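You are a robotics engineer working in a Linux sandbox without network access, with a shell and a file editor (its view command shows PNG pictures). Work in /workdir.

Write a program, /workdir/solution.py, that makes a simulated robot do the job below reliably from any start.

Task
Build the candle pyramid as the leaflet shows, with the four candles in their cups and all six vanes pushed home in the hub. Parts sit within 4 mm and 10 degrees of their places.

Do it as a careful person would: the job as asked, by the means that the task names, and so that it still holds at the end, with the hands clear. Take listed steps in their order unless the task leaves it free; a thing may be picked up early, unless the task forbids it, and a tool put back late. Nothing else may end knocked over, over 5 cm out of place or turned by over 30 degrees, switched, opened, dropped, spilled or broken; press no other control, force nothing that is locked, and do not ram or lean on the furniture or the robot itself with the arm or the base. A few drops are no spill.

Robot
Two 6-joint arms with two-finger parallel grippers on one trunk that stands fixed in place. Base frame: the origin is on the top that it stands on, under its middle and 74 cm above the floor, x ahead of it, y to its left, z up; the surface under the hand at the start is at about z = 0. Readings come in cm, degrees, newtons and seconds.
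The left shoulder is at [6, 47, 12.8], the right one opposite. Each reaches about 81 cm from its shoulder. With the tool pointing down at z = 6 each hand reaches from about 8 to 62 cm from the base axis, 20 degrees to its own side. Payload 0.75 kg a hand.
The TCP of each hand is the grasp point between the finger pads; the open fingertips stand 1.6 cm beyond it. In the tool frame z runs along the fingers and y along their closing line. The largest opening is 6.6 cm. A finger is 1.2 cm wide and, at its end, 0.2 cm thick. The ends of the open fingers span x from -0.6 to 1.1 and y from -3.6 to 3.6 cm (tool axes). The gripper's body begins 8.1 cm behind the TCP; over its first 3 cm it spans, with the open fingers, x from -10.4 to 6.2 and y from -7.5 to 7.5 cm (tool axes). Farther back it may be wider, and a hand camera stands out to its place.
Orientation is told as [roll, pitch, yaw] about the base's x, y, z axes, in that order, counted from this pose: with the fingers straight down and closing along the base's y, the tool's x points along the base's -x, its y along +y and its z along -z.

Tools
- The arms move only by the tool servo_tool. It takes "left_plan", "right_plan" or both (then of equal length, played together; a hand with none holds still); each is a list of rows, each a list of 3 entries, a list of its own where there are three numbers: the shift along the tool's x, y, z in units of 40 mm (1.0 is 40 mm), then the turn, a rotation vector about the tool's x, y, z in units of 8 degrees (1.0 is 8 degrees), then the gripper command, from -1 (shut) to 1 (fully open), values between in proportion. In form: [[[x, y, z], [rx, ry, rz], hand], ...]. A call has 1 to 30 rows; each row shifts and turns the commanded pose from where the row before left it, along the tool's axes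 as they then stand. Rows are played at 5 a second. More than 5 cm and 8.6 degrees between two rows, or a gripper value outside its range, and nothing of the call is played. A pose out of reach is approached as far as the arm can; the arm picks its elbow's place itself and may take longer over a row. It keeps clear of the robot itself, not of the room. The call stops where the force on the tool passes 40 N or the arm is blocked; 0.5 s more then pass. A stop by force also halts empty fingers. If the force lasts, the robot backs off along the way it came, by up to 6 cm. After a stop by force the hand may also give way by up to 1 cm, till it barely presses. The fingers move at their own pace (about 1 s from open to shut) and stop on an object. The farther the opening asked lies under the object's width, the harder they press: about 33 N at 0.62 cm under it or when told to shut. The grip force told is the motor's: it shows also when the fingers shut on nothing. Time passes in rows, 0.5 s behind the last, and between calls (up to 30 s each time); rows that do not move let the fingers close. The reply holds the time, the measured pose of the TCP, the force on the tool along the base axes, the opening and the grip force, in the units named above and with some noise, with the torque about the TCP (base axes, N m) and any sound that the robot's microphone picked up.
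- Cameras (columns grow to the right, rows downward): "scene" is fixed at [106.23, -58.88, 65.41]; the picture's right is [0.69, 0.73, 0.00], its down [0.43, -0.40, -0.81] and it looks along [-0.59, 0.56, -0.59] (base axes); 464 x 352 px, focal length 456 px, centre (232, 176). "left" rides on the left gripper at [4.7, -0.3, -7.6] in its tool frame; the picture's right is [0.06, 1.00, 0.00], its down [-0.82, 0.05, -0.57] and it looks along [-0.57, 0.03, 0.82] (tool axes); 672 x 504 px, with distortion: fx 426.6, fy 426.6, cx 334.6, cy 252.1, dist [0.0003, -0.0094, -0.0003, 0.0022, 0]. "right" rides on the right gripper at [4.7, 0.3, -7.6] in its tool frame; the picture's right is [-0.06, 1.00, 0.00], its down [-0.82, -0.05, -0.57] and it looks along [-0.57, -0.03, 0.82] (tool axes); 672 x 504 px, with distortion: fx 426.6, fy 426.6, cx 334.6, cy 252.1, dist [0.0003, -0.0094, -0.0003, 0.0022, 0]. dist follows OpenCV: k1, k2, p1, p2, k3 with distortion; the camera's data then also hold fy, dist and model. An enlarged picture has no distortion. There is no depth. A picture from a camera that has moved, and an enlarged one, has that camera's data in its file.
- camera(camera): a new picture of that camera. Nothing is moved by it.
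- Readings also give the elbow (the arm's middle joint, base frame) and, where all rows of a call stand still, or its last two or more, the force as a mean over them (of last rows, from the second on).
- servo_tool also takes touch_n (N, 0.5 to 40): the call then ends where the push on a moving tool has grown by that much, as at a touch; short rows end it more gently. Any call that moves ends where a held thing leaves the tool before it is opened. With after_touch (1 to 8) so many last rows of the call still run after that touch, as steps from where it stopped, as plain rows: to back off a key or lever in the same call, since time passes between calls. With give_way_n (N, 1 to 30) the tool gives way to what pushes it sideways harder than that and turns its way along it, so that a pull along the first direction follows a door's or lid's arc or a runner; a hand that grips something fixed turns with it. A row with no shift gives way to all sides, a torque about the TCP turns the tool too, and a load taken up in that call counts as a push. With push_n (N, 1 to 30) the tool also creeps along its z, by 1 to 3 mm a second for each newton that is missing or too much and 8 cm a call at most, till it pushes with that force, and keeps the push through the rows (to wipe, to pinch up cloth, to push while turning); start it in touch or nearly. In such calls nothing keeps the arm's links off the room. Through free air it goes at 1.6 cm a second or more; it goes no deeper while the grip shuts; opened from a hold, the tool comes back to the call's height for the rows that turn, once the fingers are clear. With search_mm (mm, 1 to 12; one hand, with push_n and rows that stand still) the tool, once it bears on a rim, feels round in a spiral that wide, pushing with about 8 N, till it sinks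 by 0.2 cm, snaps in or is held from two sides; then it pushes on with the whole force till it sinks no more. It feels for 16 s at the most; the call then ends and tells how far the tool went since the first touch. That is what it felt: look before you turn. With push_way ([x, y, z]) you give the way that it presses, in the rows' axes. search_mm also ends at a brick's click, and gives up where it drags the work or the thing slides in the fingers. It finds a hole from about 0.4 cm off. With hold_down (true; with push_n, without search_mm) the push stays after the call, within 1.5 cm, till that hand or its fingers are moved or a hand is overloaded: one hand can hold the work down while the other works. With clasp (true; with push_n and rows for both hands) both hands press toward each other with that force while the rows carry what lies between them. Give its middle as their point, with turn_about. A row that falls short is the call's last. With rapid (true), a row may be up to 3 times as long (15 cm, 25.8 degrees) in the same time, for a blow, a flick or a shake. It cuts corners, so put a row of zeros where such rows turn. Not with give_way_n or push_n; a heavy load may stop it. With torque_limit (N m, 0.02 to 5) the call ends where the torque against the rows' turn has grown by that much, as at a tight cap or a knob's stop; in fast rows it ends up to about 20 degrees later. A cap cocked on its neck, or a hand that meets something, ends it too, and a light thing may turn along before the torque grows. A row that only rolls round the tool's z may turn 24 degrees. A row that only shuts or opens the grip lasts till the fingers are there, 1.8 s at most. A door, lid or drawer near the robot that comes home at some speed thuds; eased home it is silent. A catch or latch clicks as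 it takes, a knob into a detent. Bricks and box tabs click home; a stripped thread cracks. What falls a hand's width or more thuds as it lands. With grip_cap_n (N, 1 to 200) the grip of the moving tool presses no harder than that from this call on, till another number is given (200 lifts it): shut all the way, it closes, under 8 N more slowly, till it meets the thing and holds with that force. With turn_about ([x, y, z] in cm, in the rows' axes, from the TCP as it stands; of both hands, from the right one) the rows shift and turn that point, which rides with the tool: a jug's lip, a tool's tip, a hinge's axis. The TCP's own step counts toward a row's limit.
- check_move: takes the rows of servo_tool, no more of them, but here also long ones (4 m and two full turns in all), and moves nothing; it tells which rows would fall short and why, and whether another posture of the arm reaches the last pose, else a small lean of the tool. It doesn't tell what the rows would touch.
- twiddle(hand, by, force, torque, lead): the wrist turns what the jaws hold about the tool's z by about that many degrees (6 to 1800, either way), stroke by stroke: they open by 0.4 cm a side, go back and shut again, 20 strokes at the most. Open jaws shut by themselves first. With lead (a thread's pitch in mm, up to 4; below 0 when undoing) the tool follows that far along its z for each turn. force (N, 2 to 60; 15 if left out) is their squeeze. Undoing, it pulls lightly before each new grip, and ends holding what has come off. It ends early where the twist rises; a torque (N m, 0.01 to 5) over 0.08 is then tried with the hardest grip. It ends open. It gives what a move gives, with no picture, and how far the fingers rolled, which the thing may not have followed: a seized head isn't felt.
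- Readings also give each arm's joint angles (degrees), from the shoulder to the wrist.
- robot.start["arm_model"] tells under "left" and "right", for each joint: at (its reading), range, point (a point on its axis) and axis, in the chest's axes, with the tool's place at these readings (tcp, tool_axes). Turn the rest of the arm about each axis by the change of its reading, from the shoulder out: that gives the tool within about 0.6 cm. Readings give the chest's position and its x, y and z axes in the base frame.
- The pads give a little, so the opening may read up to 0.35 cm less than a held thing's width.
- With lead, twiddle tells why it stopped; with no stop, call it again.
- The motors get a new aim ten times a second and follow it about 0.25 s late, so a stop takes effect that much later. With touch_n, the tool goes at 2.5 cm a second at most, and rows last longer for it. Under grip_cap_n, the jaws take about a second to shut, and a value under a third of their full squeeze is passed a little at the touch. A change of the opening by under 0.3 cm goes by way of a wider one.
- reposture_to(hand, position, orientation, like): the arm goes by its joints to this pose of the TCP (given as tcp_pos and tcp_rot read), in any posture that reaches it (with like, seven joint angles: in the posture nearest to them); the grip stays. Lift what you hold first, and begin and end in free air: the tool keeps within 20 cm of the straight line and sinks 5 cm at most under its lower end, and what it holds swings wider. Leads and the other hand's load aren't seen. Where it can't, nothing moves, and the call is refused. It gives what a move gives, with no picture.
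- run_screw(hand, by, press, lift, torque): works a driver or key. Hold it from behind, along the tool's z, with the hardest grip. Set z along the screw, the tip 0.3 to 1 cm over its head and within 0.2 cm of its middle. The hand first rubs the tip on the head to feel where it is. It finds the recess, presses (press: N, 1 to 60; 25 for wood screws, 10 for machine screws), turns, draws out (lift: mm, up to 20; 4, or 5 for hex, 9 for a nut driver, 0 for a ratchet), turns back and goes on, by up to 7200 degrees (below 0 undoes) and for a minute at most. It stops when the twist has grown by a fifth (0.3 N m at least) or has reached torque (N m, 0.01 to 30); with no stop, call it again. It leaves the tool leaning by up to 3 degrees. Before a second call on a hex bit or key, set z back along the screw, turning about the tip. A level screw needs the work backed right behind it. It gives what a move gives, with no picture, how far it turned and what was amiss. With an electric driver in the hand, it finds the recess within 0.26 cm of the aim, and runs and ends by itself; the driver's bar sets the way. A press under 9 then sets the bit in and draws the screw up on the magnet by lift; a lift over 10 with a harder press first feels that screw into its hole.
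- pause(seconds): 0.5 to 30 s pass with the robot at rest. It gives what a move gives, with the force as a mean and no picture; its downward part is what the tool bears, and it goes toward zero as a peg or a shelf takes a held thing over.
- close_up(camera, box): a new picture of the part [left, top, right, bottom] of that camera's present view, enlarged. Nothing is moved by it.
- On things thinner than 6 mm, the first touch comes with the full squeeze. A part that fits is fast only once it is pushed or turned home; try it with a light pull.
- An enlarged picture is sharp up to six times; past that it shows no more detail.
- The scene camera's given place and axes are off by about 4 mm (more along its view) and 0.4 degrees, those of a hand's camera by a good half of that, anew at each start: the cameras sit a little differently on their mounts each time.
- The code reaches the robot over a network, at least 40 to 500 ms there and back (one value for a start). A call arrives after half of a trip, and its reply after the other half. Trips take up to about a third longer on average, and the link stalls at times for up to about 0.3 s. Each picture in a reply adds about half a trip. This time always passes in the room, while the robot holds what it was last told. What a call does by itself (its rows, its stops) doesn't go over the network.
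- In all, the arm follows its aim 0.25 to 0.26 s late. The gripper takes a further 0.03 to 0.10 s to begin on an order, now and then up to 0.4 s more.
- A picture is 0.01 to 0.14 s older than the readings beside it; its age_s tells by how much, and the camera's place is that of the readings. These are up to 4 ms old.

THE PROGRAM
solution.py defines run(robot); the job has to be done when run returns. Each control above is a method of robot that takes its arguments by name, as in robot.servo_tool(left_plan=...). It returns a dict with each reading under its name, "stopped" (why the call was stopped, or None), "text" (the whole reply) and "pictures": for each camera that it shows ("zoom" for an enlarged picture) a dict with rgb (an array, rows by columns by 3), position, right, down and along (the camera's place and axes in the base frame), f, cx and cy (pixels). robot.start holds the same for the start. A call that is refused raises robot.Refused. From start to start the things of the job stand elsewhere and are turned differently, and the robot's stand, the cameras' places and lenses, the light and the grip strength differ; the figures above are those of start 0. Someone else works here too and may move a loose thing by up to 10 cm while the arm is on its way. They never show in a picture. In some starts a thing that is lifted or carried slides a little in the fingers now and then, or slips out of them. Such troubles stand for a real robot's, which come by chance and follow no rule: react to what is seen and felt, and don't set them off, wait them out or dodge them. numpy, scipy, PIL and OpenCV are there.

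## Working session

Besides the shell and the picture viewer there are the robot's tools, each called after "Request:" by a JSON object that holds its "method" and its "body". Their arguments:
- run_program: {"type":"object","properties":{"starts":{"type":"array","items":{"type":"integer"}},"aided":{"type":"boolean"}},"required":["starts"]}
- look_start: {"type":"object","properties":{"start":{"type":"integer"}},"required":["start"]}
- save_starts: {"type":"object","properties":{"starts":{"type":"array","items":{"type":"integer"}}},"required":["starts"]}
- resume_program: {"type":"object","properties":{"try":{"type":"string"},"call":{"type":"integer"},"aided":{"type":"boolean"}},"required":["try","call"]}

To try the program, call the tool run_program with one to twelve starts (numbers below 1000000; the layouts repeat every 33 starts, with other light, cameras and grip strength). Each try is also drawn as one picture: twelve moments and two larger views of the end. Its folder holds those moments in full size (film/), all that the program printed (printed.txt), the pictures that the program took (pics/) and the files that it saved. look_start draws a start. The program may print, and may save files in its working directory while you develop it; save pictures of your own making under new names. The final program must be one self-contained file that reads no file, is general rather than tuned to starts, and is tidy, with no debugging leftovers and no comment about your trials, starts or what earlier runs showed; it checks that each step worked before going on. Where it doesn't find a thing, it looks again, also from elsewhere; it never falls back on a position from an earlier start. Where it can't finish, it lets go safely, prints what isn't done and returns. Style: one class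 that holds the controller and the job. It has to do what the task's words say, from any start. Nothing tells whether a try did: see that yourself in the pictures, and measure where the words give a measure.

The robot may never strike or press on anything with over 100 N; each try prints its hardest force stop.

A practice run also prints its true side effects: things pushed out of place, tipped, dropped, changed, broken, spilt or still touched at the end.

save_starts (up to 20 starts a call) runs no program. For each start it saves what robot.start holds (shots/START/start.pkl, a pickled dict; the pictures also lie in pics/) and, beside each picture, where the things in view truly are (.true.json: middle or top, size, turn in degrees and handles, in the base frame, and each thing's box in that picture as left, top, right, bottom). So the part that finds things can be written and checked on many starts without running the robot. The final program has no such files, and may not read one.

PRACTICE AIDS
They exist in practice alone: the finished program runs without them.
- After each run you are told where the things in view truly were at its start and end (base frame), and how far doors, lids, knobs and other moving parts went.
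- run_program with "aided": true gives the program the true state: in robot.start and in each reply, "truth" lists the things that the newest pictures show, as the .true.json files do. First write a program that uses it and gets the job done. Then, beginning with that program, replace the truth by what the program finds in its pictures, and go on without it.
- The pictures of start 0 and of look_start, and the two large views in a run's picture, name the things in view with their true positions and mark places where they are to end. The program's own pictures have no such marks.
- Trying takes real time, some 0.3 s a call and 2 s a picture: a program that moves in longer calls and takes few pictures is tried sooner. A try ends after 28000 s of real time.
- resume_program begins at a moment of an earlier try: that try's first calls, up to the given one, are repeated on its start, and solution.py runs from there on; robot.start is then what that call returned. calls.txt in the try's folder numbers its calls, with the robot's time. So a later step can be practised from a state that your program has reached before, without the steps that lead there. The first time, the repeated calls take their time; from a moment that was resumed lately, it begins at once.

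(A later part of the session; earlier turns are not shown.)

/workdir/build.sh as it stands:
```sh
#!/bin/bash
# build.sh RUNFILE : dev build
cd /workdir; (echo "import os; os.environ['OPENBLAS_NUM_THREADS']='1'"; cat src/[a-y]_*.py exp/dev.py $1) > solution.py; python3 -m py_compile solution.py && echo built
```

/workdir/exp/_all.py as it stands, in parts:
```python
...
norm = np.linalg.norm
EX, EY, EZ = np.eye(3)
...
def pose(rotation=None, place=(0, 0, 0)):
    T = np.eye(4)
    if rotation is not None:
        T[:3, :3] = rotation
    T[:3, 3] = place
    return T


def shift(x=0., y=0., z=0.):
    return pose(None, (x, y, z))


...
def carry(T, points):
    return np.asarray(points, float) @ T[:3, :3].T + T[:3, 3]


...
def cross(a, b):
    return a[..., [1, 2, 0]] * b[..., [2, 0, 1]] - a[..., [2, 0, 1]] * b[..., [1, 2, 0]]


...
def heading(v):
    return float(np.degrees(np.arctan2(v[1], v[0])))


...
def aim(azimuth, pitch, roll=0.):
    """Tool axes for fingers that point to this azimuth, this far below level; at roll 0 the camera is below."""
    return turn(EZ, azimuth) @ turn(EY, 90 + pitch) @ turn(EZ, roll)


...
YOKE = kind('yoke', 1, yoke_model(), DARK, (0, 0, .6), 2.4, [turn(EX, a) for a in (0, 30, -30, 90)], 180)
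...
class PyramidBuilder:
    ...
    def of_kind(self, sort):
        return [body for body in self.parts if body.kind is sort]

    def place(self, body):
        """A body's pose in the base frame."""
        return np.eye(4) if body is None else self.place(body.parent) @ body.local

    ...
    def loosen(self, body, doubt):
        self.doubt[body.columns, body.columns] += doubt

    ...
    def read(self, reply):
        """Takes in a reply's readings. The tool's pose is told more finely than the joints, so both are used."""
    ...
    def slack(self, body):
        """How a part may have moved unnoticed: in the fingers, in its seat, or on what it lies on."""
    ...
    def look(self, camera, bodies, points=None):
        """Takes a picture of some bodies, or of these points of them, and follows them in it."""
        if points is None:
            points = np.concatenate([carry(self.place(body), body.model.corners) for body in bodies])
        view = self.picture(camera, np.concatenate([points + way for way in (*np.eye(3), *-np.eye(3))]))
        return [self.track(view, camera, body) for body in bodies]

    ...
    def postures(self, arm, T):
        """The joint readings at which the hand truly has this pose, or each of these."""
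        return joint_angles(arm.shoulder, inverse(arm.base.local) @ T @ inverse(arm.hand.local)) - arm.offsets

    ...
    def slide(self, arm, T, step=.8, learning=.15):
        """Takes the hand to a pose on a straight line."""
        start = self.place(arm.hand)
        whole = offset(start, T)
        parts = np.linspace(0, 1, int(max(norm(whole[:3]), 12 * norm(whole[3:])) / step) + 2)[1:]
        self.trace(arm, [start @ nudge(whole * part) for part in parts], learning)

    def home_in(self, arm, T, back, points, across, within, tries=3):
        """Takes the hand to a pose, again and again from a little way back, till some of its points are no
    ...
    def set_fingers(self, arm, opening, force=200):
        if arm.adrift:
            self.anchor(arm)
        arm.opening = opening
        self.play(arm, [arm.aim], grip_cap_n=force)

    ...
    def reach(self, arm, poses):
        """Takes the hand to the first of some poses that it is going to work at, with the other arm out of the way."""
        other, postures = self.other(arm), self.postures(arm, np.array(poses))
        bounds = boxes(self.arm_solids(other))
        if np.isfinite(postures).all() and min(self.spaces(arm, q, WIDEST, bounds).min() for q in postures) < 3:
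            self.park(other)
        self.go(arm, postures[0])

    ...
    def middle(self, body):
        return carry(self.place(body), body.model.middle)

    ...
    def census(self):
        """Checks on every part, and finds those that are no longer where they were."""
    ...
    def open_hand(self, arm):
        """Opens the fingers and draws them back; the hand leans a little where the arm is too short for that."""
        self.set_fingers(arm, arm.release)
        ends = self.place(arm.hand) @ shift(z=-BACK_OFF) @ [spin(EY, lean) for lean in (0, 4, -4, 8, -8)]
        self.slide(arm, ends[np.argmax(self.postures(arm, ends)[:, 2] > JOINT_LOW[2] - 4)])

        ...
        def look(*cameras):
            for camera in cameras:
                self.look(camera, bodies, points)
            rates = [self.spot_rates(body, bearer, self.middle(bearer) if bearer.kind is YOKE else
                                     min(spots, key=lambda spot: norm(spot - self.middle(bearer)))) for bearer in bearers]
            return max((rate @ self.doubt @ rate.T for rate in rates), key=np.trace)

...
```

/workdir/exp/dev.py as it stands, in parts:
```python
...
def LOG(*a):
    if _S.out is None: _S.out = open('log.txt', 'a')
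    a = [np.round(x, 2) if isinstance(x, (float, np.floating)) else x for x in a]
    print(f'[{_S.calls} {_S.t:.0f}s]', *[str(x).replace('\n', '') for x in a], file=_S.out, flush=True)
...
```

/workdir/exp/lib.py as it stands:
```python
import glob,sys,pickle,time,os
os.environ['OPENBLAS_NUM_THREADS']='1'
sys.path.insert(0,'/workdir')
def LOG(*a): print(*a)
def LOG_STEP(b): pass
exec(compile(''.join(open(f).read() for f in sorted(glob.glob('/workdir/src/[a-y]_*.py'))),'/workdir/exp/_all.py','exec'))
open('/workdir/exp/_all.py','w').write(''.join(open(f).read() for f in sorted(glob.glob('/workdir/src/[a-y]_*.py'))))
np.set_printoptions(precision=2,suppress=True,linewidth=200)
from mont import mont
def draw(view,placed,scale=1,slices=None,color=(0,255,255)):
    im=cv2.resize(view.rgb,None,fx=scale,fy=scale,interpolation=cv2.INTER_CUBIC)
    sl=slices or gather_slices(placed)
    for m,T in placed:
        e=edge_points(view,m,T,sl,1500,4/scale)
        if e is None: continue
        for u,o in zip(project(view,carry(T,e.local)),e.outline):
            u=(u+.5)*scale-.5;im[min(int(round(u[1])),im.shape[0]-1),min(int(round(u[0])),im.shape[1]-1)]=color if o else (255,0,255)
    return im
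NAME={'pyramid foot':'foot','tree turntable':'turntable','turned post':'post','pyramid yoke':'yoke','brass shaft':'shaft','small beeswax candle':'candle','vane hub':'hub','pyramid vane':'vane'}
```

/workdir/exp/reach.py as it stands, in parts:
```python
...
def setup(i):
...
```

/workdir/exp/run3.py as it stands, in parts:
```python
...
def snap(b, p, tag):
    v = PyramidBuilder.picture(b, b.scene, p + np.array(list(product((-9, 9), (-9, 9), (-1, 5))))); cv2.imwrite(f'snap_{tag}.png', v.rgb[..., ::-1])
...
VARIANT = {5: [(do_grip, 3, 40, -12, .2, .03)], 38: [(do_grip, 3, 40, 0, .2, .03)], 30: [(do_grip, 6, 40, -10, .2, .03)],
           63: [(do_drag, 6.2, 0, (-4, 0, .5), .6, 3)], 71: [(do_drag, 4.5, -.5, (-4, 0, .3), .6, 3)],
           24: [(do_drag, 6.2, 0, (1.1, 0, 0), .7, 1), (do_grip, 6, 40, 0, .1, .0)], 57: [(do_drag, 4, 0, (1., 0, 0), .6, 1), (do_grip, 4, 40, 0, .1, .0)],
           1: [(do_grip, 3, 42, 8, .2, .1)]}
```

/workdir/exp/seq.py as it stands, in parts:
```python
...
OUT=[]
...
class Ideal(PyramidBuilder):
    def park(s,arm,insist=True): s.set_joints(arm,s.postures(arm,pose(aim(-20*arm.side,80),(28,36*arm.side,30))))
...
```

```bash
cd /workdir; for f in runs/028*/log.txt; do grep -h "est\|YOKE\|CRASH" $f | tail -3 | sed 's/.*File/File/' | cut -c1-300; done
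```

```text
File "solution.py", line 2473, in plan_seats // super().plan_seats(); self.seats = [s for s in self.seats if s.kind.name not in SKIP] // NameError: name 'SKIP' is not defined // 
File "solution.py", line 2473, in plan_seats // super().plan_seats(); self.seats = [s for s in self.seats if s.kind.name not in SKIP] // NameError: name 'SKIP' is not defined // 
File "solution.py", line 2473, in plan_seats // super().plan_seats(); self.seats = [s for s in self.seats if s.kind.name not in SKIP] // NameError: name 'SKIP' is not defined // 
File "solution.py", line 2473, in plan_seats // super().plan_seats(); self.seats = [s for s in self.seats if s.kind.name not in SKIP] // NameError: name 'SKIP' is not defined // 
File "solution.py", line 2473, in plan_seats // super().plan_seats(); self.seats = [s for s in self.seats if s.kind.name not in SKIP] // NameError: name 'SKIP' is not defined // 
File "solution.py", line 2473, in plan_seats // super().plan_seats(); self.seats = [s for s in self.seats if s.kind.name not in SKIP] // NameError: name 'SKIP' is not defined // 
File "solution.py", line 2473, in plan_seats // super().plan_seats(); self.seats = [s for s in self.seats if s.kind.name not in SKIP] // NameError: name 'SKIP' is not defined // 
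File "solution.py", line 2473, in plan_seats // super().plan_seats(); self.seats = [s for s in self.seats if s.kind.name not in SKIP] // NameError: name 'SKIP' is not defined // 
```

```bash
cd /workdir; echo "SKIP = ()" >> exp/dev.py; cd exp; cat > t5.py <<'E'
import sys;A=sys.argv[1:];sys.argv=sys.argv[:1]
from seq import *
lib.LOG=LOG=lambda *a:print(*a)
exec(open('/workdir/exp/run3.py').read())
ytruth=snap=lambda *a:None
for n in map(int,A):
    b=setup(n%33);b.__class__=Ideal;b.width=2.4
    for a in b.arms: b.park(a)
    y=b.of_kind(YOKE)[0];arm=min(b.arms,key=lambda a:norm(b.middle(y)-a.shoulder));OUT.clear()
    for f,*args in VARIANT[n]:
        f(b,arm,y,*args)
        if f is do_drag and n%33==24: y.local=shift(.6)@y.local
    print(n,OUT)
E
timeout 500 python3 t5.py 5 38 30 63 71 24 57 1 2>&1 | grep -v "home_in\|tip" | tail -30; cd ..; ./build.sh exp/run3.py
```

```text
[[True], [True]]
opt 22 29.362420224761976 4.68 1.4638543111963211 0.6929894694099099
5 []
[[True], [True]]
opt 22 21.999999999999986 3.6799999999999997 1.4557589446508659 1.4557589446508659
38 []
[[True], [True]]
opt 16 22.255952804758365 3.88 1.4735496219541626 0.9361398468538269
30 []
53 [[True], [True]]
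63 []
63 [[True], [True]]
71 []
53 [[True], [True]]
[[True], [True]]
opt 28 27.99999999999998 3.58 0.8399999999999987 0.8399999999999987
24 []
51 [[True], [True]]
[[True], [True]]
opt 32 31.999999999999968 3.7800000000000002 0.8399999999999987 0.8399999999999987
57 []
[[True], [True]]
opt 26 20.5120746514063 2.6799999999999997 0.6862316531934711 0.9799608394939594
1 []
built
```

Request:
{"method": "run_program", "body": {"starts": [5,38,30,63,71,24,57], "aided": true}}

```text
start 5: the program ran to its end; ended at 77 s after 42 calls; force stops 0; side effects: none; picture: runs/029_start5/film.png
truly, at the start (base frame, cm): pyramid foot middle [49.0, 5.0, 2.9], turned 90.0 degrees; tree turntable middle [66.9, -13.7, 3.8], turned -178.0 degrees; turned post middle [54.0, -26.5, 2.2], turned 31.0 degrees; turned post middle [59.0, -26.5, 2.2], turned 31.0 degrees; pyramid yoke middle [69.6, 21.7, 1.5], turned 85.0 degrees; brass shaft middle [48.0, -22.0, 2.6], turned 180.0 degrees; small beeswax candle middle [41.0, -31.0, 4.3], turned 90.0 degrees; small beeswax candle middle [41.0, -26.2, 4.3], turned 90.0 degrees; small beeswax candle middle [41.0, -21.4, 4.3], turned 90.0 degrees; small beeswax candle middle [41.0, -16.6, 4.3], turned 90.0 degrees; vane hub middle [41.5, -9.5, 4.4], turned 90.0 degrees; pyramid vane middle [45.2, 18.5, 2.1], turned 90.0 degrees; pyramid vane middle [45.2, 24.7, 2.1], turned 90.0 degrees; pyramid vane middle [45.2, 30.9, 2.1], turned 90.0 degrees; pyramid vane middle [45.2, 37.1, 2.1], turned 90.0 degrees; pyramid vane middle [59.2, 24.7, 2.1], turned 90.0 degrees
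truly, at the end (base frame, cm): pyramid foot middle [49.0, 5.0, 2.9], turned 90.0 degrees; tree turntable middle [66.9, -13.7, 3.8], turned -178.0 degrees; turned post middle [54.0, -26.5, 2.2], turned 27.0 degrees; turned post middle [59.0, -26.5, 2.2], turned 27.0 degrees; pyramid yoke middle [70.6, 21.7, 0.6], turned 93.0 degrees; brass shaft middle [48.0, -22.0, 2.6], turned 180.0 degrees; small beeswax candle middle [41.0, -31.0, 4.3], turned 90.0 degrees; small beeswax candle middle [41.0, -26.2, 4.3], turned 90.0 degrees; small beeswax candle middle [41.0, -21.4, 4.3], turned 90.0 degrees; small beeswax candle middle [41.0, -16.6, 4.3], turned 90.0 degrees; vane hub middle [41.5, -9.5, 4.4], turned 90.0 degrees; pyramid vane middle [45.2, 18.5, 2.1], turned 90.0 degrees; pyramid vane middle [45.2, 24.7, 2.1], turned 90.0 degrees; pyramid vane middle [45.2, 30.9, 2.1], turned 90.0 degrees; pyramid vane middle [45.2, 37.1, 2.1], turned 90.0 degrees; pyramid vane middle [59.2, 24.7, 2.1], turned 90.0 degrees

start 38: the program ran to its end; ended at 61 s after 36 calls; force stops 0; side effects: none; picture: runs/029_start38/film.png
truly, at the start (base frame, cm): pyramid foot middle [49.0, 5.0, 2.9], turned 90.0 degrees; tree turntable middle [66.9, -13.7, 3.8], turned -178.0 degrees; turned post middle [54.0, -26.5, 2.2], turned 31.0 degrees; turned post middle [59.0, -26.5, 2.2], turned 31.0 degrees; pyramid yoke middle [69.6, 21.7, 1.5], turned 85.0 degrees; brass shaft middle [48.0, -22.0, 2.6], turned 180.0 degrees; small beeswax candle middle [41.0, -31.0, 4.3], turned 90.0 degrees; small beeswax candle middle [41.0, -26.2, 4.3], turned 90.0 degrees; small beeswax candle middle [41.0, -21.4, 4.3], turned 90.0 degrees; small beeswax candle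 middle [41.0, -16.6, 4.3], turned 90.0 degrees; vane hub middle [41.5, -9.5, 4.4], turned 90.0 degrees; pyramid vane middle [45.2, 18.5, 2.1], turned 90.0 degrees; pyramid vane middle [45.2, 24.7, 2.1], turned 90.0 degrees; pyramid vane middle [45.2, 30.9, 2.1], turned 90.0 degrees; pyramid vane middle [45.2, 37.1, 2.1], turned 90.0 degrees; pyramid vane middle [59.2, 24.7, 2.1], turned 90.0 degrees
truly, at the end (base frame, cm): pyramid foot middle [49.0, 5.0, 2.9], turned 90.0 degrees; tree turntable middle [66.9, -13.7, 3.8], turned -178.0 degrees; turned post middle [54.0, -26.5, 2.2], turned 27.0 degrees; turned post middle [59.0, -26.5, 2.2], turned 27.0 degrees; pyramid yoke middle [70.4, 21.6, 0.6], turned 87.0 degrees; brass shaft middle [48.0, -22.0, 2.6], turned 180.0 degrees; small beeswax candle middle [41.0, -31.0, 4.3], turned 90.0 degrees; small beeswax candle middle [41.0, -26.2, 4.3], turned 90.0 degrees; small beeswax candle middle [41.0, -21.4, 4.3], turned 90.0 degrees; small beeswax candle middle [41.0, -16.6, 4.3], turned 90.0 degrees; vane hub middle [41.5, -9.5, 4.4], turned 90.0 degrees; pyramid vane middle [45.2, 18.5, 2.1], turned 90.0 degrees; pyramid vane middle [45.2, 24.7, 2.1], turned 90.0 degrees; pyramid vane middle [45.2, 30.9, 2.1], turned 90.0 degrees; pyramid vane middle [45.2, 37.1, 2.1], turned 90.0 degrees; pyramid vane middle [59.2, 24.7, 2.1], turned 90.0 degrees

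start 30: the program ran to its end; ended at 66 s after 37 calls; force stops 0; side effects: pyr yoke is still touched; picture: runs/029_start30/film.png
truly, at the start (base frame, cm): pyramid foot middle [48.4, 5.1, 2.9], turned 90.0 degrees; tree turntable middle [62.4, -10.8, 3.8], turned -164.0 degrees; turned post middle [53.3, -26.4, 2.2], turned 39.0 degrees; turned post middle [58.3, -26.4, 2.2], turned 39.0 degrees; pyramid yoke middle [69.1, 7.6, 1.5], turned 95.0 degrees; brass shaft middle [47.4, -21.9, 2.6], turned 180.0 degrees; small beeswax candle middle [40.3, -30.9, 4.3], turned 90.0 degrees; small beeswax candle middle [40.3, -26.1, 4.3], turned 90.0 degrees; small beeswax candle middle [40.3, -21.3, 4.3], turned 90.0 degrees; small beeswax candle middle [40.3, -16.5, 4.3], turned 90.0 degrees; vane hub middle [31.8, -30.4, 3.0], turned -101.0 degrees; pyramid vane middle [44.7, 18.6, 2.1], turned 90.0 degrees; pyramid vane middle [44.7, 24.8, 2.1], turned 90.0 degrees; pyramid vane middle [44.7, 31.0, 2.1], turned 90.0 degrees; pyramid vane middle [44.8, 37.2, 2.1], turned 90.0 degrees; pyramid vane middle [58.7, 24.8, 2.1], turned 90.0 degrees
truly, at the end (base frame, cm): pyramid foot middle [48.4, 5.1, 2.9], turned 90.0 degrees; tree turntable middle [62.4, -10.8, 3.8], turned -164.0 degrees; turned post middle [53.3, -26.4, 2.2], turned 31.0 degrees; turned post middle [58.3, -26.4, 2.2], turned 31.0 degrees; pyramid yoke middle [71.8, 8.0, 4.1], turned 117.0 degrees; brass shaft middle [47.4, -21.9, 2.6], turned 180.0 degrees; small beeswax candle middle [40.3, -30.9, 4.3], turned 90.0 degrees; small beeswax candle middle [40.3, -26.1, 4.3], turned 90.0 degrees; small beeswax candle middle [40.3, -21.3, 4.3], turned 90.0 degrees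; small beeswax candle middle [40.3, -16.5, 4.3], turned 90.0 degrees; vane hub middle [31.8, -30.4, 3.0], turned -101.0 degrees; pyramid vane middle [44.7, 18.6, 2.1], turned 90.0 degrees; pyramid vane middle [44.7, 24.8, 2.1], turned 90.0 degrees; pyramid vane middle [44.7, 31.0, 2.1], turned 90.0 degrees; pyramid vane middle [44.7, 37.2, 2.1], turned 90.0 degrees; pyramid vane middle [58.7, 24.8, 2.1], turned 90.0 degrees

start 63: the program ran to its end; ended at 119 s after 81 calls; force stops 0; side effects: none; picture: runs/029_start63/film.png
truly, at the start (base frame, cm): pyramid foot middle [48.4, 5.1, 2.9], turned 90.0 degrees; tree turntable middle [62.4, -10.8, 3.8], turned -164.0 degrees; turned post middle [53.3, -26.4, 2.2], turned 39.0 degrees; turned post middle [58.3, -26.4, 2.2], turned 39.0 degrees; pyramid yoke middle [69.1, 7.6, 1.5], turned 95.0 degrees; brass shaft middle [47.4, -21.9, 2.6], turned 180.0 degrees; small beeswax candle middle [40.3, -30.9, 4.3], turned 90.0 degrees; small beeswax candle middle [40.3, -26.1, 4.3], turned 90.0 degrees; small beeswax candle middle [40.3, -21.3, 4.3], turned 90.0 degrees; small beeswax candle middle [40.3, -16.5, 4.3], turned 90.0 degrees; vane hub middle [31.8, -30.4, 3.0], turned -101.0 degrees; pyramid vane middle [44.7, 18.6, 2.1], turned 90.0 degrees; pyramid vane middle [44.7, 24.8, 2.1], turned 90.0 degrees; pyramid vane middle [44.7, 31.0, 2.1], turned 90.0 degrees; pyramid vane middle [44.8, 37.2, 2.1], turned 90.0 degrees; pyramid vane middle [58.7, 24.8, 2.1], turned 90.0 degrees
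truly, at the end (base frame, cm): pyramid foot middle [48.4, 5.1, 2.9], turned 90.0 degrees; tree turntable middle [62.4, -10.8, 3.8], turned -164.0 degrees; turned post middle [53.3, -26.4, 2.2], turned 52.0 degrees; turned post middle [58.3, -26.4, 2.2], turned 52.0 degrees; pyramid yoke middle [67.3, 8.2, 2.0], turned 111.0 degrees; brass shaft middle [47.4, -21.9, 2.6], turned 180.0 degrees; small beeswax candle middle [40.3, -30.9, 4.3], turned 90.0 degrees; small beeswax candle middle [40.3, -26.1, 4.3], turned 90.0 degrees; small beeswax candle middle [40.3, -21.3, 4.3], turned 90.0 degrees; small beeswax candle middle [40.3, -16.5, 4.3], turned 90.0 degrees; vane hub middle [31.8, -30.4, 3.0], turned -101.0 degrees; pyramid vane middle [44.7, 18.6, 2.1], turned 90.0 degrees; pyramid vane middle [44.7, 24.8, 2.1], turned 90.0 degrees; pyramid vane middle [44.7, 31.0, 2.1], turned 90.0 degrees; pyramid vane middle [44.7, 37.2, 2.1], turned 90.0 degrees; pyramid vane middle [58.7, 24.8, 2.1], turned 90.0 degrees

start 71: the program ran to its end; ended at 85 s after 57 calls; force stops 0; side effects: none; picture: runs/029_start71/film.png
truly, at the start (base frame, cm): pyramid foot middle [49.0, 5.0, 2.9], turned 90.0 degrees; tree turntable middle [66.9, -13.7, 3.8], turned -178.0 degrees; turned post middle [54.0, -26.5, 2.2], turned 31.0 degrees; turned post middle [59.0, -26.5, 2.2], turned 31.0 degrees; pyramid yoke middle [69.6, 21.7, 1.5], turned 85.0 degrees; brass shaft middle [48.0, -22.0, 2.6], turned 180.0 degrees; small beeswax candle middle [41.0, -31.0, 4.3], turned 90.0 degrees; small beeswax candle middle [41.0, -26.2, 4.3], turned 90.0 degrees; small beeswax candle middle [41.0, -21.4, 4.3], turned 90.0 degrees; small beeswax candle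 middle [41.0, -16.6, 4.3], turned 90.0 degrees; vane hub middle [41.5, -9.5, 4.4], turned 90.0 degrees; pyramid vane middle [45.2, 18.5, 2.1], turned 90.0 degrees; pyramid vane middle [45.2, 24.7, 2.1], turned 90.0 degrees; pyramid vane middle [45.2, 30.9, 2.1], turned 90.0 degrees; pyramid vane middle [45.2, 37.1, 2.1], turned 90.0 degrees; pyramid vane middle [59.2, 24.7, 2.1], turned 90.0 degrees
truly, at the end (base frame, cm): pyramid foot middle [49.0, 5.0, 2.9], turned 90.0 degrees; tree turntable middle [66.9, -13.7, 3.8], turned -178.0 degrees; turned post middle [54.0, -26.5, 2.2], turned 27.0 degrees; turned post middle [59.0, -26.5, 2.2], turned 27.0 degrees; pyramid yoke middle [69.9, 21.7, 0.6], turned 90.0 degrees; brass shaft middle [48.0, -22.0, 2.6], turned 180.0 degrees; small beeswax candle middle [41.0, -31.0, 4.3], turned 90.0 degrees; small beeswax candle middle [41.0, -26.2, 4.3], turned 90.0 degrees; small beeswax candle middle [41.0, -21.4, 4.3], turned 90.0 degrees; small beeswax candle middle [41.0, -16.6, 4.3], turned 90.0 degrees; vane hub middle [41.5, -9.5, 4.4], turned 90.0 degrees; pyramid vane middle [45.2, 18.5, 2.1], turned 90.0 degrees; pyramid vane middle [45.2, 24.7, 2.1], turned 90.0 degrees; pyramid vane middle [45.2, 30.9, 2.1], turned 90.0 degrees; pyramid vane middle [45.2, 37.1, 2.1], turned 90.0 degrees; pyramid vane middle [59.2, 24.7, 2.1], turned 90.0 degrees

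start 24: the program ran to its end; ended at 101 s after 61 calls; force stops 0; side effects: pyr yoke on the floor; picture: runs/029_start24/film.png
truly, at the start (base frame, cm): pyramid foot middle [57.2, 4.1, 2.9], turned -3.0 degrees; tree turntable middle [59.1, -11.9, 3.8], turned 89.0 degrees; turned post middle [53.4, -27.4, 2.2], turned 162.0 degrees; turned post middle [58.4, -27.4, 2.2], turned 162.0 degrees; pyramid yoke middle [70.8, 12.8, 0.6], turned 89.0 degrees; brass shaft middle [47.5, -22.8, 2.6], turned 179.0 degrees; small beeswax candle middle [40.3, -31.7, 4.3], turned 89.0 degrees; small beeswax candle middle [40.4, -26.9, 4.3], turned 89.0 degrees; small beeswax candle middle [40.4, -22.1, 4.3], turned 89.0 degrees; small beeswax candle middle [40.5, -17.3, 4.3], turned 89.0 degrees; vane hub middle [66.1, -22.0, 4.4], turned -115.0 degrees; pyramid vane middle [45.2, 17.8, 2.1], turned 89.0 degrees; pyramid vane middle [45.2, 24.0, 2.1], turned 89.0 degrees; pyramid vane middle [45.3, 30.2, 2.1], turned 89.0 degrees; pyramid vane middle [45.4, 36.4, 2.1], turned 89.0 degrees; pyramid vane middle [59.2, 23.8, 2.1], turned 89.0 degrees
truly, at the end (base frame, cm): pyramid foot middle [57.2, 4.1, 2.9], turned -3.0 degrees; tree turntable middle [59.1, -11.9, 3.8], turned 89.0 degrees; turned post middle [53.4, -27.4, 2.2], turned 162.0 degrees; turned post middle [58.4, -27.4, 2.2], turned 162.0 degrees; pyramid yoke middle [79.1, -31.8, -73.4], turned -35.0 degrees; brass shaft middle [47.5, -22.8, 2.6], turned 179.0 degrees; small beeswax candle middle [40.3, -31.7, 4.3], turned 89.0 degrees; small beeswax candle middle [40.4, -26.9, 4.3], turned 89.0 degrees; small beeswax candle middle [40.4, -22.1, 4.3], turned 89.0 degrees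; small beeswax candle middle [40.5, -17.3, 4.3], turned 89.0 degrees; vane hub middle [66.1, -22.0, 4.4], turned -115.0 degrees; pyramid vane middle [45.2, 17.8, 2.1], turned 89.0 degrees; pyramid vane middle [45.3, 30.2, 2.1], turned 89.0 degrees; pyramid vane middle [45.4, 36.4, 2.1], turned 89.0 degrees; pyramid vane middle [59.2, 23.8, 2.1], turned 89.0 degrees; pyramid vane middle [59.3, 30.0, 2.1], turned 89.0 degrees

start 57: the program ran to its end; ended at 103 s after 72 calls; force stops 0; side effects: pyr yoke is still touched; picture: runs/029_start57/film.png
truly, at the start (base frame, cm): pyramid foot middle [57.2, 4.1, 2.9], turned -3.0 degrees; tree turntable middle [59.1, -11.9, 3.8], turned 89.0 degrees; turned post middle [53.4, -27.3, 2.2], turned 162.0 degrees; turned post middle [58.4, -27.4, 2.2], turned 162.0 degrees; pyramid yoke middle [70.8, 12.8, 0.6], turned 89.0 degrees; brass shaft middle [47.5, -22.8, 2.6], turned 179.0 degrees; small beeswax candle middle [40.3, -31.7, 4.3], turned 89.0 degrees; small beeswax candle middle [40.4, -26.9, 4.3], turned 89.0 degrees; small beeswax candle middle [40.4, -22.1, 4.3], turned 89.0 degrees; small beeswax candle middle [40.5, -17.3, 4.3], turned 89.0 degrees; vane hub middle [66.1, -22.0, 4.4], turned -115.0 degrees; pyramid vane middle [45.2, 17.8, 2.1], turned 89.0 degrees; pyramid vane middle [45.2, 24.0, 2.1], turned 89.0 degrees; pyramid vane middle [45.3, 30.2, 2.1], turned 89.0 degrees; pyramid vane middle [45.4, 36.4, 2.1], turned 89.0 degrees; pyramid vane middle [59.2, 23.8, 2.1], turned 89.0 degrees
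truly, at the end (base frame, cm): pyramid foot middle [57.2, 4.1, 2.9], turned -3.0 degrees; tree turntable middle [59.1, -11.9, 3.8], turned 89.0 degrees; turned post middle [53.4, -27.3, 2.2], turned 162.0 degrees; turned post middle [58.4, -27.4, 2.2], turned 162.0 degrees; pyramid yoke middle [74.0, 12.7, 3.1], turned 123.0 degrees; brass shaft middle [47.5, -22.8, 2.6], turned 179.0 degrees; small beeswax candle middle [40.3, -31.7, 4.3], turned 89.0 degrees; small beeswax candle middle [40.4, -26.9, 4.3], turned 89.0 degrees; small beeswax candle middle [40.4, -22.1, 4.3], turned 89.0 degrees; small beeswax candle middle [40.5, -17.3, 4.3], turned 89.0 degrees; vane hub middle [66.1, -22.0, 4.4], turned -115.0 degrees; pyramid vane middle [45.2, 17.8, 2.1], turned 89.0 degrees; pyramid vane middle [45.2, 24.0, 2.1], turned 89.0 degrees; pyramid vane middle [45.4, 36.4, 2.1], turned 89.0 degrees; pyramid vane middle [59.2, 23.8, 2.1], turned 89.0 degrees; pyramid vane middle [59.3, 30.0, 2.1], turned 89.0 degrees
```

```bash
cd /workdir; for f in runs/029*/log.txt; do echo $f; grep -h "est\|YOKE\|CRASH\|opt\|tip\|LOST" $f | sed 's/.*File/File/; s/^\[[0-9]* [0-9]*s\]//' | cut -c1-200; done
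```

```text
runs/029_start24/log.txt
 shaft adopt False 0.82
 candle adopt False 0.79
 est [19.09  9.32  0.46] [-0.   -0.07  1.  ]
 YOKE start [18.11  9.24  0.61] yaw 89.0 tilt 0 gaps 6.61 6.6
 YOKE pressed [18.11  9.23  0.61] yaw 89.0 tilt 0 gaps 0.0 6.6
 YOKE drag1 [18.31  9.14  0.71] yaw 84.0 tilt 3 gaps 0.0 6.6
   tip [ 1.16 -0.18 -0.54]
 YOKE left [18.31  9.14  0.61] yaw 84.0 tilt 0 gaps 0.0 6.6
 opt 40 40.0 4.38 0.77 0.77
 YOKE open [18.3   9.12  0.61] yaw 84.0 tilt 0 gaps 4.39 6.6
 YOKE shut [ 27.23 -35.22 -73.39] yaw -35.0 tilt 1 gaps 0.01 6.6
 YOKE lifted [ 27.23 -35.22 -73.39] yaw -35.0 tilt 0 gaps 0.01 6.6
runs/029_start30/log.txt
 shaft adopt False 0.7
 candle adopt False 0.82
 candle adopt False 0.82
 candle adopt False 0.79
 candle adopt False 0.82
 yoke adopt True 0.8
 hub adopt True 0.77
 est [17.39  2.74  1.54] [0.05 0.47 0.88]
 YOKE start [17.11  2.74  1.51] yaw 95.0 tilt 29 gaps 6.59 6.59
 opt 16 21.9 3.8 1.44 0.92
 YOKE open [19.5   3.15  0.91] yaw 108.0 tilt 19 gaps 3.78 6.59
 YOKE shut [19.9   3.06  1.01] yaw 116.0 tilt 11 gaps 2.3 6.59
 YOKE lifted [20.    3.16  4.11] yaw 117.0 tilt 11 gaps 2.3 6.59
runs/029_start38/log.txt
 candle adopt False 0.83
 candle adopt False 0.83
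 yoke adopt True 0.84
 hub adopt False 0.82
 est [17.67 16.56  1.66] [-0.06  0.46  0.88]
 YOKE start [16.94 17.1   1.51] yaw 85.0 tilt 29 gaps 6.58 6.58
 opt 22 21.97 3.36 1.47 1.47
 YOKE open [17.82 16.99  0.61] yaw 87.0 tilt 0 gaps 3.38 6.58
 YOKE shut [17.82 16.99  0.61] yaw 87.0 tilt 0 gaps 0.01 6.58
 YOKE lifted [17.82 16.99  0.61] yaw 87.0 tilt 0 gaps 0.01 6.58
runs/029_start5/log.txt
 candle adopt False 0.84
 candle adopt False 0.8
 yoke adopt True 0.98
 hub adopt True 0.81
 est [17.72 16.84  1.62] [-0.04  0.46  0.89]
 YOKE start [17.47 16.5   1.51] yaw 85.0 tilt 29 gaps 6.63 6.59
 opt 22 29.82 4.12 1.43 0.75
 YOKE open [17.96 16.56  1.21] yaw 88.0 tilt 36 gaps 4.12 6.59
 YOKE shut [18.56 16.56  0.61] yaw 93.0 tilt 0 gaps 0.0 6.59
 YOKE lifted [18.56 16.56  0.61] yaw 93.0 tilt 0 gaps 0.0 6.59
runs/029_start57/log.txt
 shaft adopt False 0.8
 candle adopt False 0.83
 candle adopt False 0.81
 candle adopt False 0.82
 hub adopt False 0.82
 est [18.75  8.87  0.66] [ 0. -0.  1.]
 YOKE start [18.33  8.37  0.61] yaw 89.0 tilt 0 gaps 6.61 6.59
 YOKE pressed [18.19  8.38  0.62] yaw 89.0 tilt 0 gaps 0.01 6.59
 YOKE drag1 [18.6   8.18  0.62] yaw 87.0 tilt 3 gaps 0.01 6.59
   tip [ 1.13 -0.2  -0.05]
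 YOKE left [18.6   8.18  0.62] yaw 87.0 tilt 0 gaps 0.01 6.59
 opt 38 38.0 4.34 0.78 0.78
 YOKE open [18.79  8.17  0.62] yaw 90.0 tilt 0 gaps 4.3 6.59
 YOKE shut [21.49  8.19  0.42] yaw 123.0 tilt 6 gaps 2.35 6.59
 YOKE lifted [21.39  8.29  3.12] yaw 123.0 tilt 6 gaps 2.35 6.59
runs/029_start63/log.txt
 shaft adopt False 0.8
 candle adopt False 0.82
 candle adopt False 0.83
 candle adopt False 0.83
 turntable adopt True 0.89
 yoke adopt True 0.84
 hub adopt True 0.77
 est [17.46  2.76  1.46] [0.04 0.47 0.88]
 YOKE start [17.19  2.83  1.51] yaw 95.0 tilt 29 gaps 6.57 6.6
 YOKE pressed [17.57  2.94  1.51] yaw 96.0 tilt 33 gaps 0.02 6.6
 YOKE drag1 [16.87  3.13  2.01] yaw 98.0 tilt 0 gaps 0.02 6.6
   tip [-1.15  0.16 -0.11]
 YOKE drag2 [16.26  3.32  2.01] yaw 104.0 tilt 0 gaps 0.02 6.6
   tip [-2.44  0.21  0.  ]
 YOKE drag3 [15.66  3.42  2.01] yaw 110.0 tilt 0 gaps 0.02 6.6
   tip [-3.76  0.19  0.07]
 YOKE left [15.56  3.42  2.01] yaw 111.0 tilt 0 gaps 0.02 6.6
 LOST yoke [69.19  7.54  1.43]
runs/029_start71/log.txt
 candle adopt False 0.82
 candle adopt False 0.78
 candle adopt False 0.76
 yoke adopt True 0.85
 hub adopt False 0.79
 vane adopt True 0.91
 est [17.68 16.74  1.72] [-0.07  0.49  0.87]
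 YOKE start [16.4  17.36  1.51] yaw 85.0 tilt 29 gaps 6.61 6.59
 YOKE pressed [16.39 17.35  1.51] yaw 85.0 tilt 29 gaps 0.0 6.59
 YOKE drag1 [16.69 17.35  0.61] yaw 90.0 tilt 0 gaps 0.0 6.59
   tip [-1.42 -0.14 -1.16]
 YOKE drag2 [16.69 17.35  0.61] yaw 90.0 tilt 0 gaps 0.0 6.59
   tip [-2.76  0.1  -0.95]
 YOKE drag3 [16.69 17.35  0.61] yaw 90.0 tilt 0 gaps 0.0 6.59
   tip [-4.16  0.04 -0.86]
 YOKE left [16.69 17.35  0.61] yaw 90.0 tilt 0 gaps 0.0 6.59
```

```bash
cd /workdir
cat > /tmp/v.py <<'E'
def do_pinch(b, arm, y, pitch, deep, force):
    def hand(pitch):
        T = b.place(y); c = b.middle(y); u = T[:3, 0] * np.sign(T[:3, 0] @ (arm.shoulder - c)); up = T[:3, 2] * np.sign(T[2, 2])
        m = c + 7.3 * u + .6 * up - deep * EZ; az = heading(np.cross(u, EZ) * np.sign(np.cross(u, EZ)[0]))
        for pitch in range(pitch, 38, -2):
            H = pose(aim(az, pitch), m) @ shift(-.85, 0, -1.72)
            q = b.postures(arm, np.array([H, shift(z=3) @ H]))
            if np.isfinite(q).all() and q[:, 2].min() > 21 and q[:, 1].max() < 66: return H, pitch
    H, pitch = hand(pitch); arm.opening = arm.release = 1.9
    b.reach(arm, [shift(z=3) @ H, H]); b.loosen(y, b.slack(y) / 3)
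    LOG(pitch, [b.look(c, [y]) for c in (arm.camera, b.scene)]); H, pitch = hand(pitch); p = b.middle(y)
    b.home_in(arm, shift(z=deep + .35) @ H, EZ / 2, [(.85, 0, 1.7)], np.diag([1, 1, .3]), .13, tries=4)
    b.slide(arm, H, .3, learning=0); LOG('  tip', carry(b.place(arm.hand), (.85, 0, 1.72)) - carry(H, (.85, 0, 1.72)), 'pitch', pitch)
    snap(b, p, 'a'); ytruth(b, 'open')
    b.set_fingers(arm, 0, force); LOG('  tip', carry(b.place(arm.hand), (.85, 0, 1.72)) - carry(H, (.85, 0, 1.72))); ytruth(b, 'shut')
    if arm.gap < .5:
        b.open_hand(arm); b.census(); return False
    b.slide(arm, shift(z=3) @ b.place(arm.hand)); snap(b, p, 'b'); ytruth(b, 'lifted')
    b.slide(arm, shift(-6, 4, 4) @ b.place(arm.hand)); snap(b, p, 'c'); ytruth(b, 'carried'); return True
def pinches(b, arm, y, *a):
    for _ in range(3):
        if do_pinch(b, arm, y, *a): return
VARIANT = {24: [(pinches, 52, .6, 200)], 57: [(pinches, 48, .8, 12)], 5: [(pinches, 56, .6, 200)], 30: [(pinches, 52, .6, 12)]}
E
cat exp/stripf.py exp/run3_body.py /tmp/v.py > exp/run3.py; cd exp; timeout 500 python3 t5.py 5 30 24 57 2>&1 | grep -v "home_in\|tip" | tail -30; cd ..; ./build.sh exp/run3.py
```

```text
56 [[True], [True]]
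5 []
50 [[True], [True]]
30 []
52 [[True], [True]]
24 []
48 [[True], [True]]
57 []
built
```

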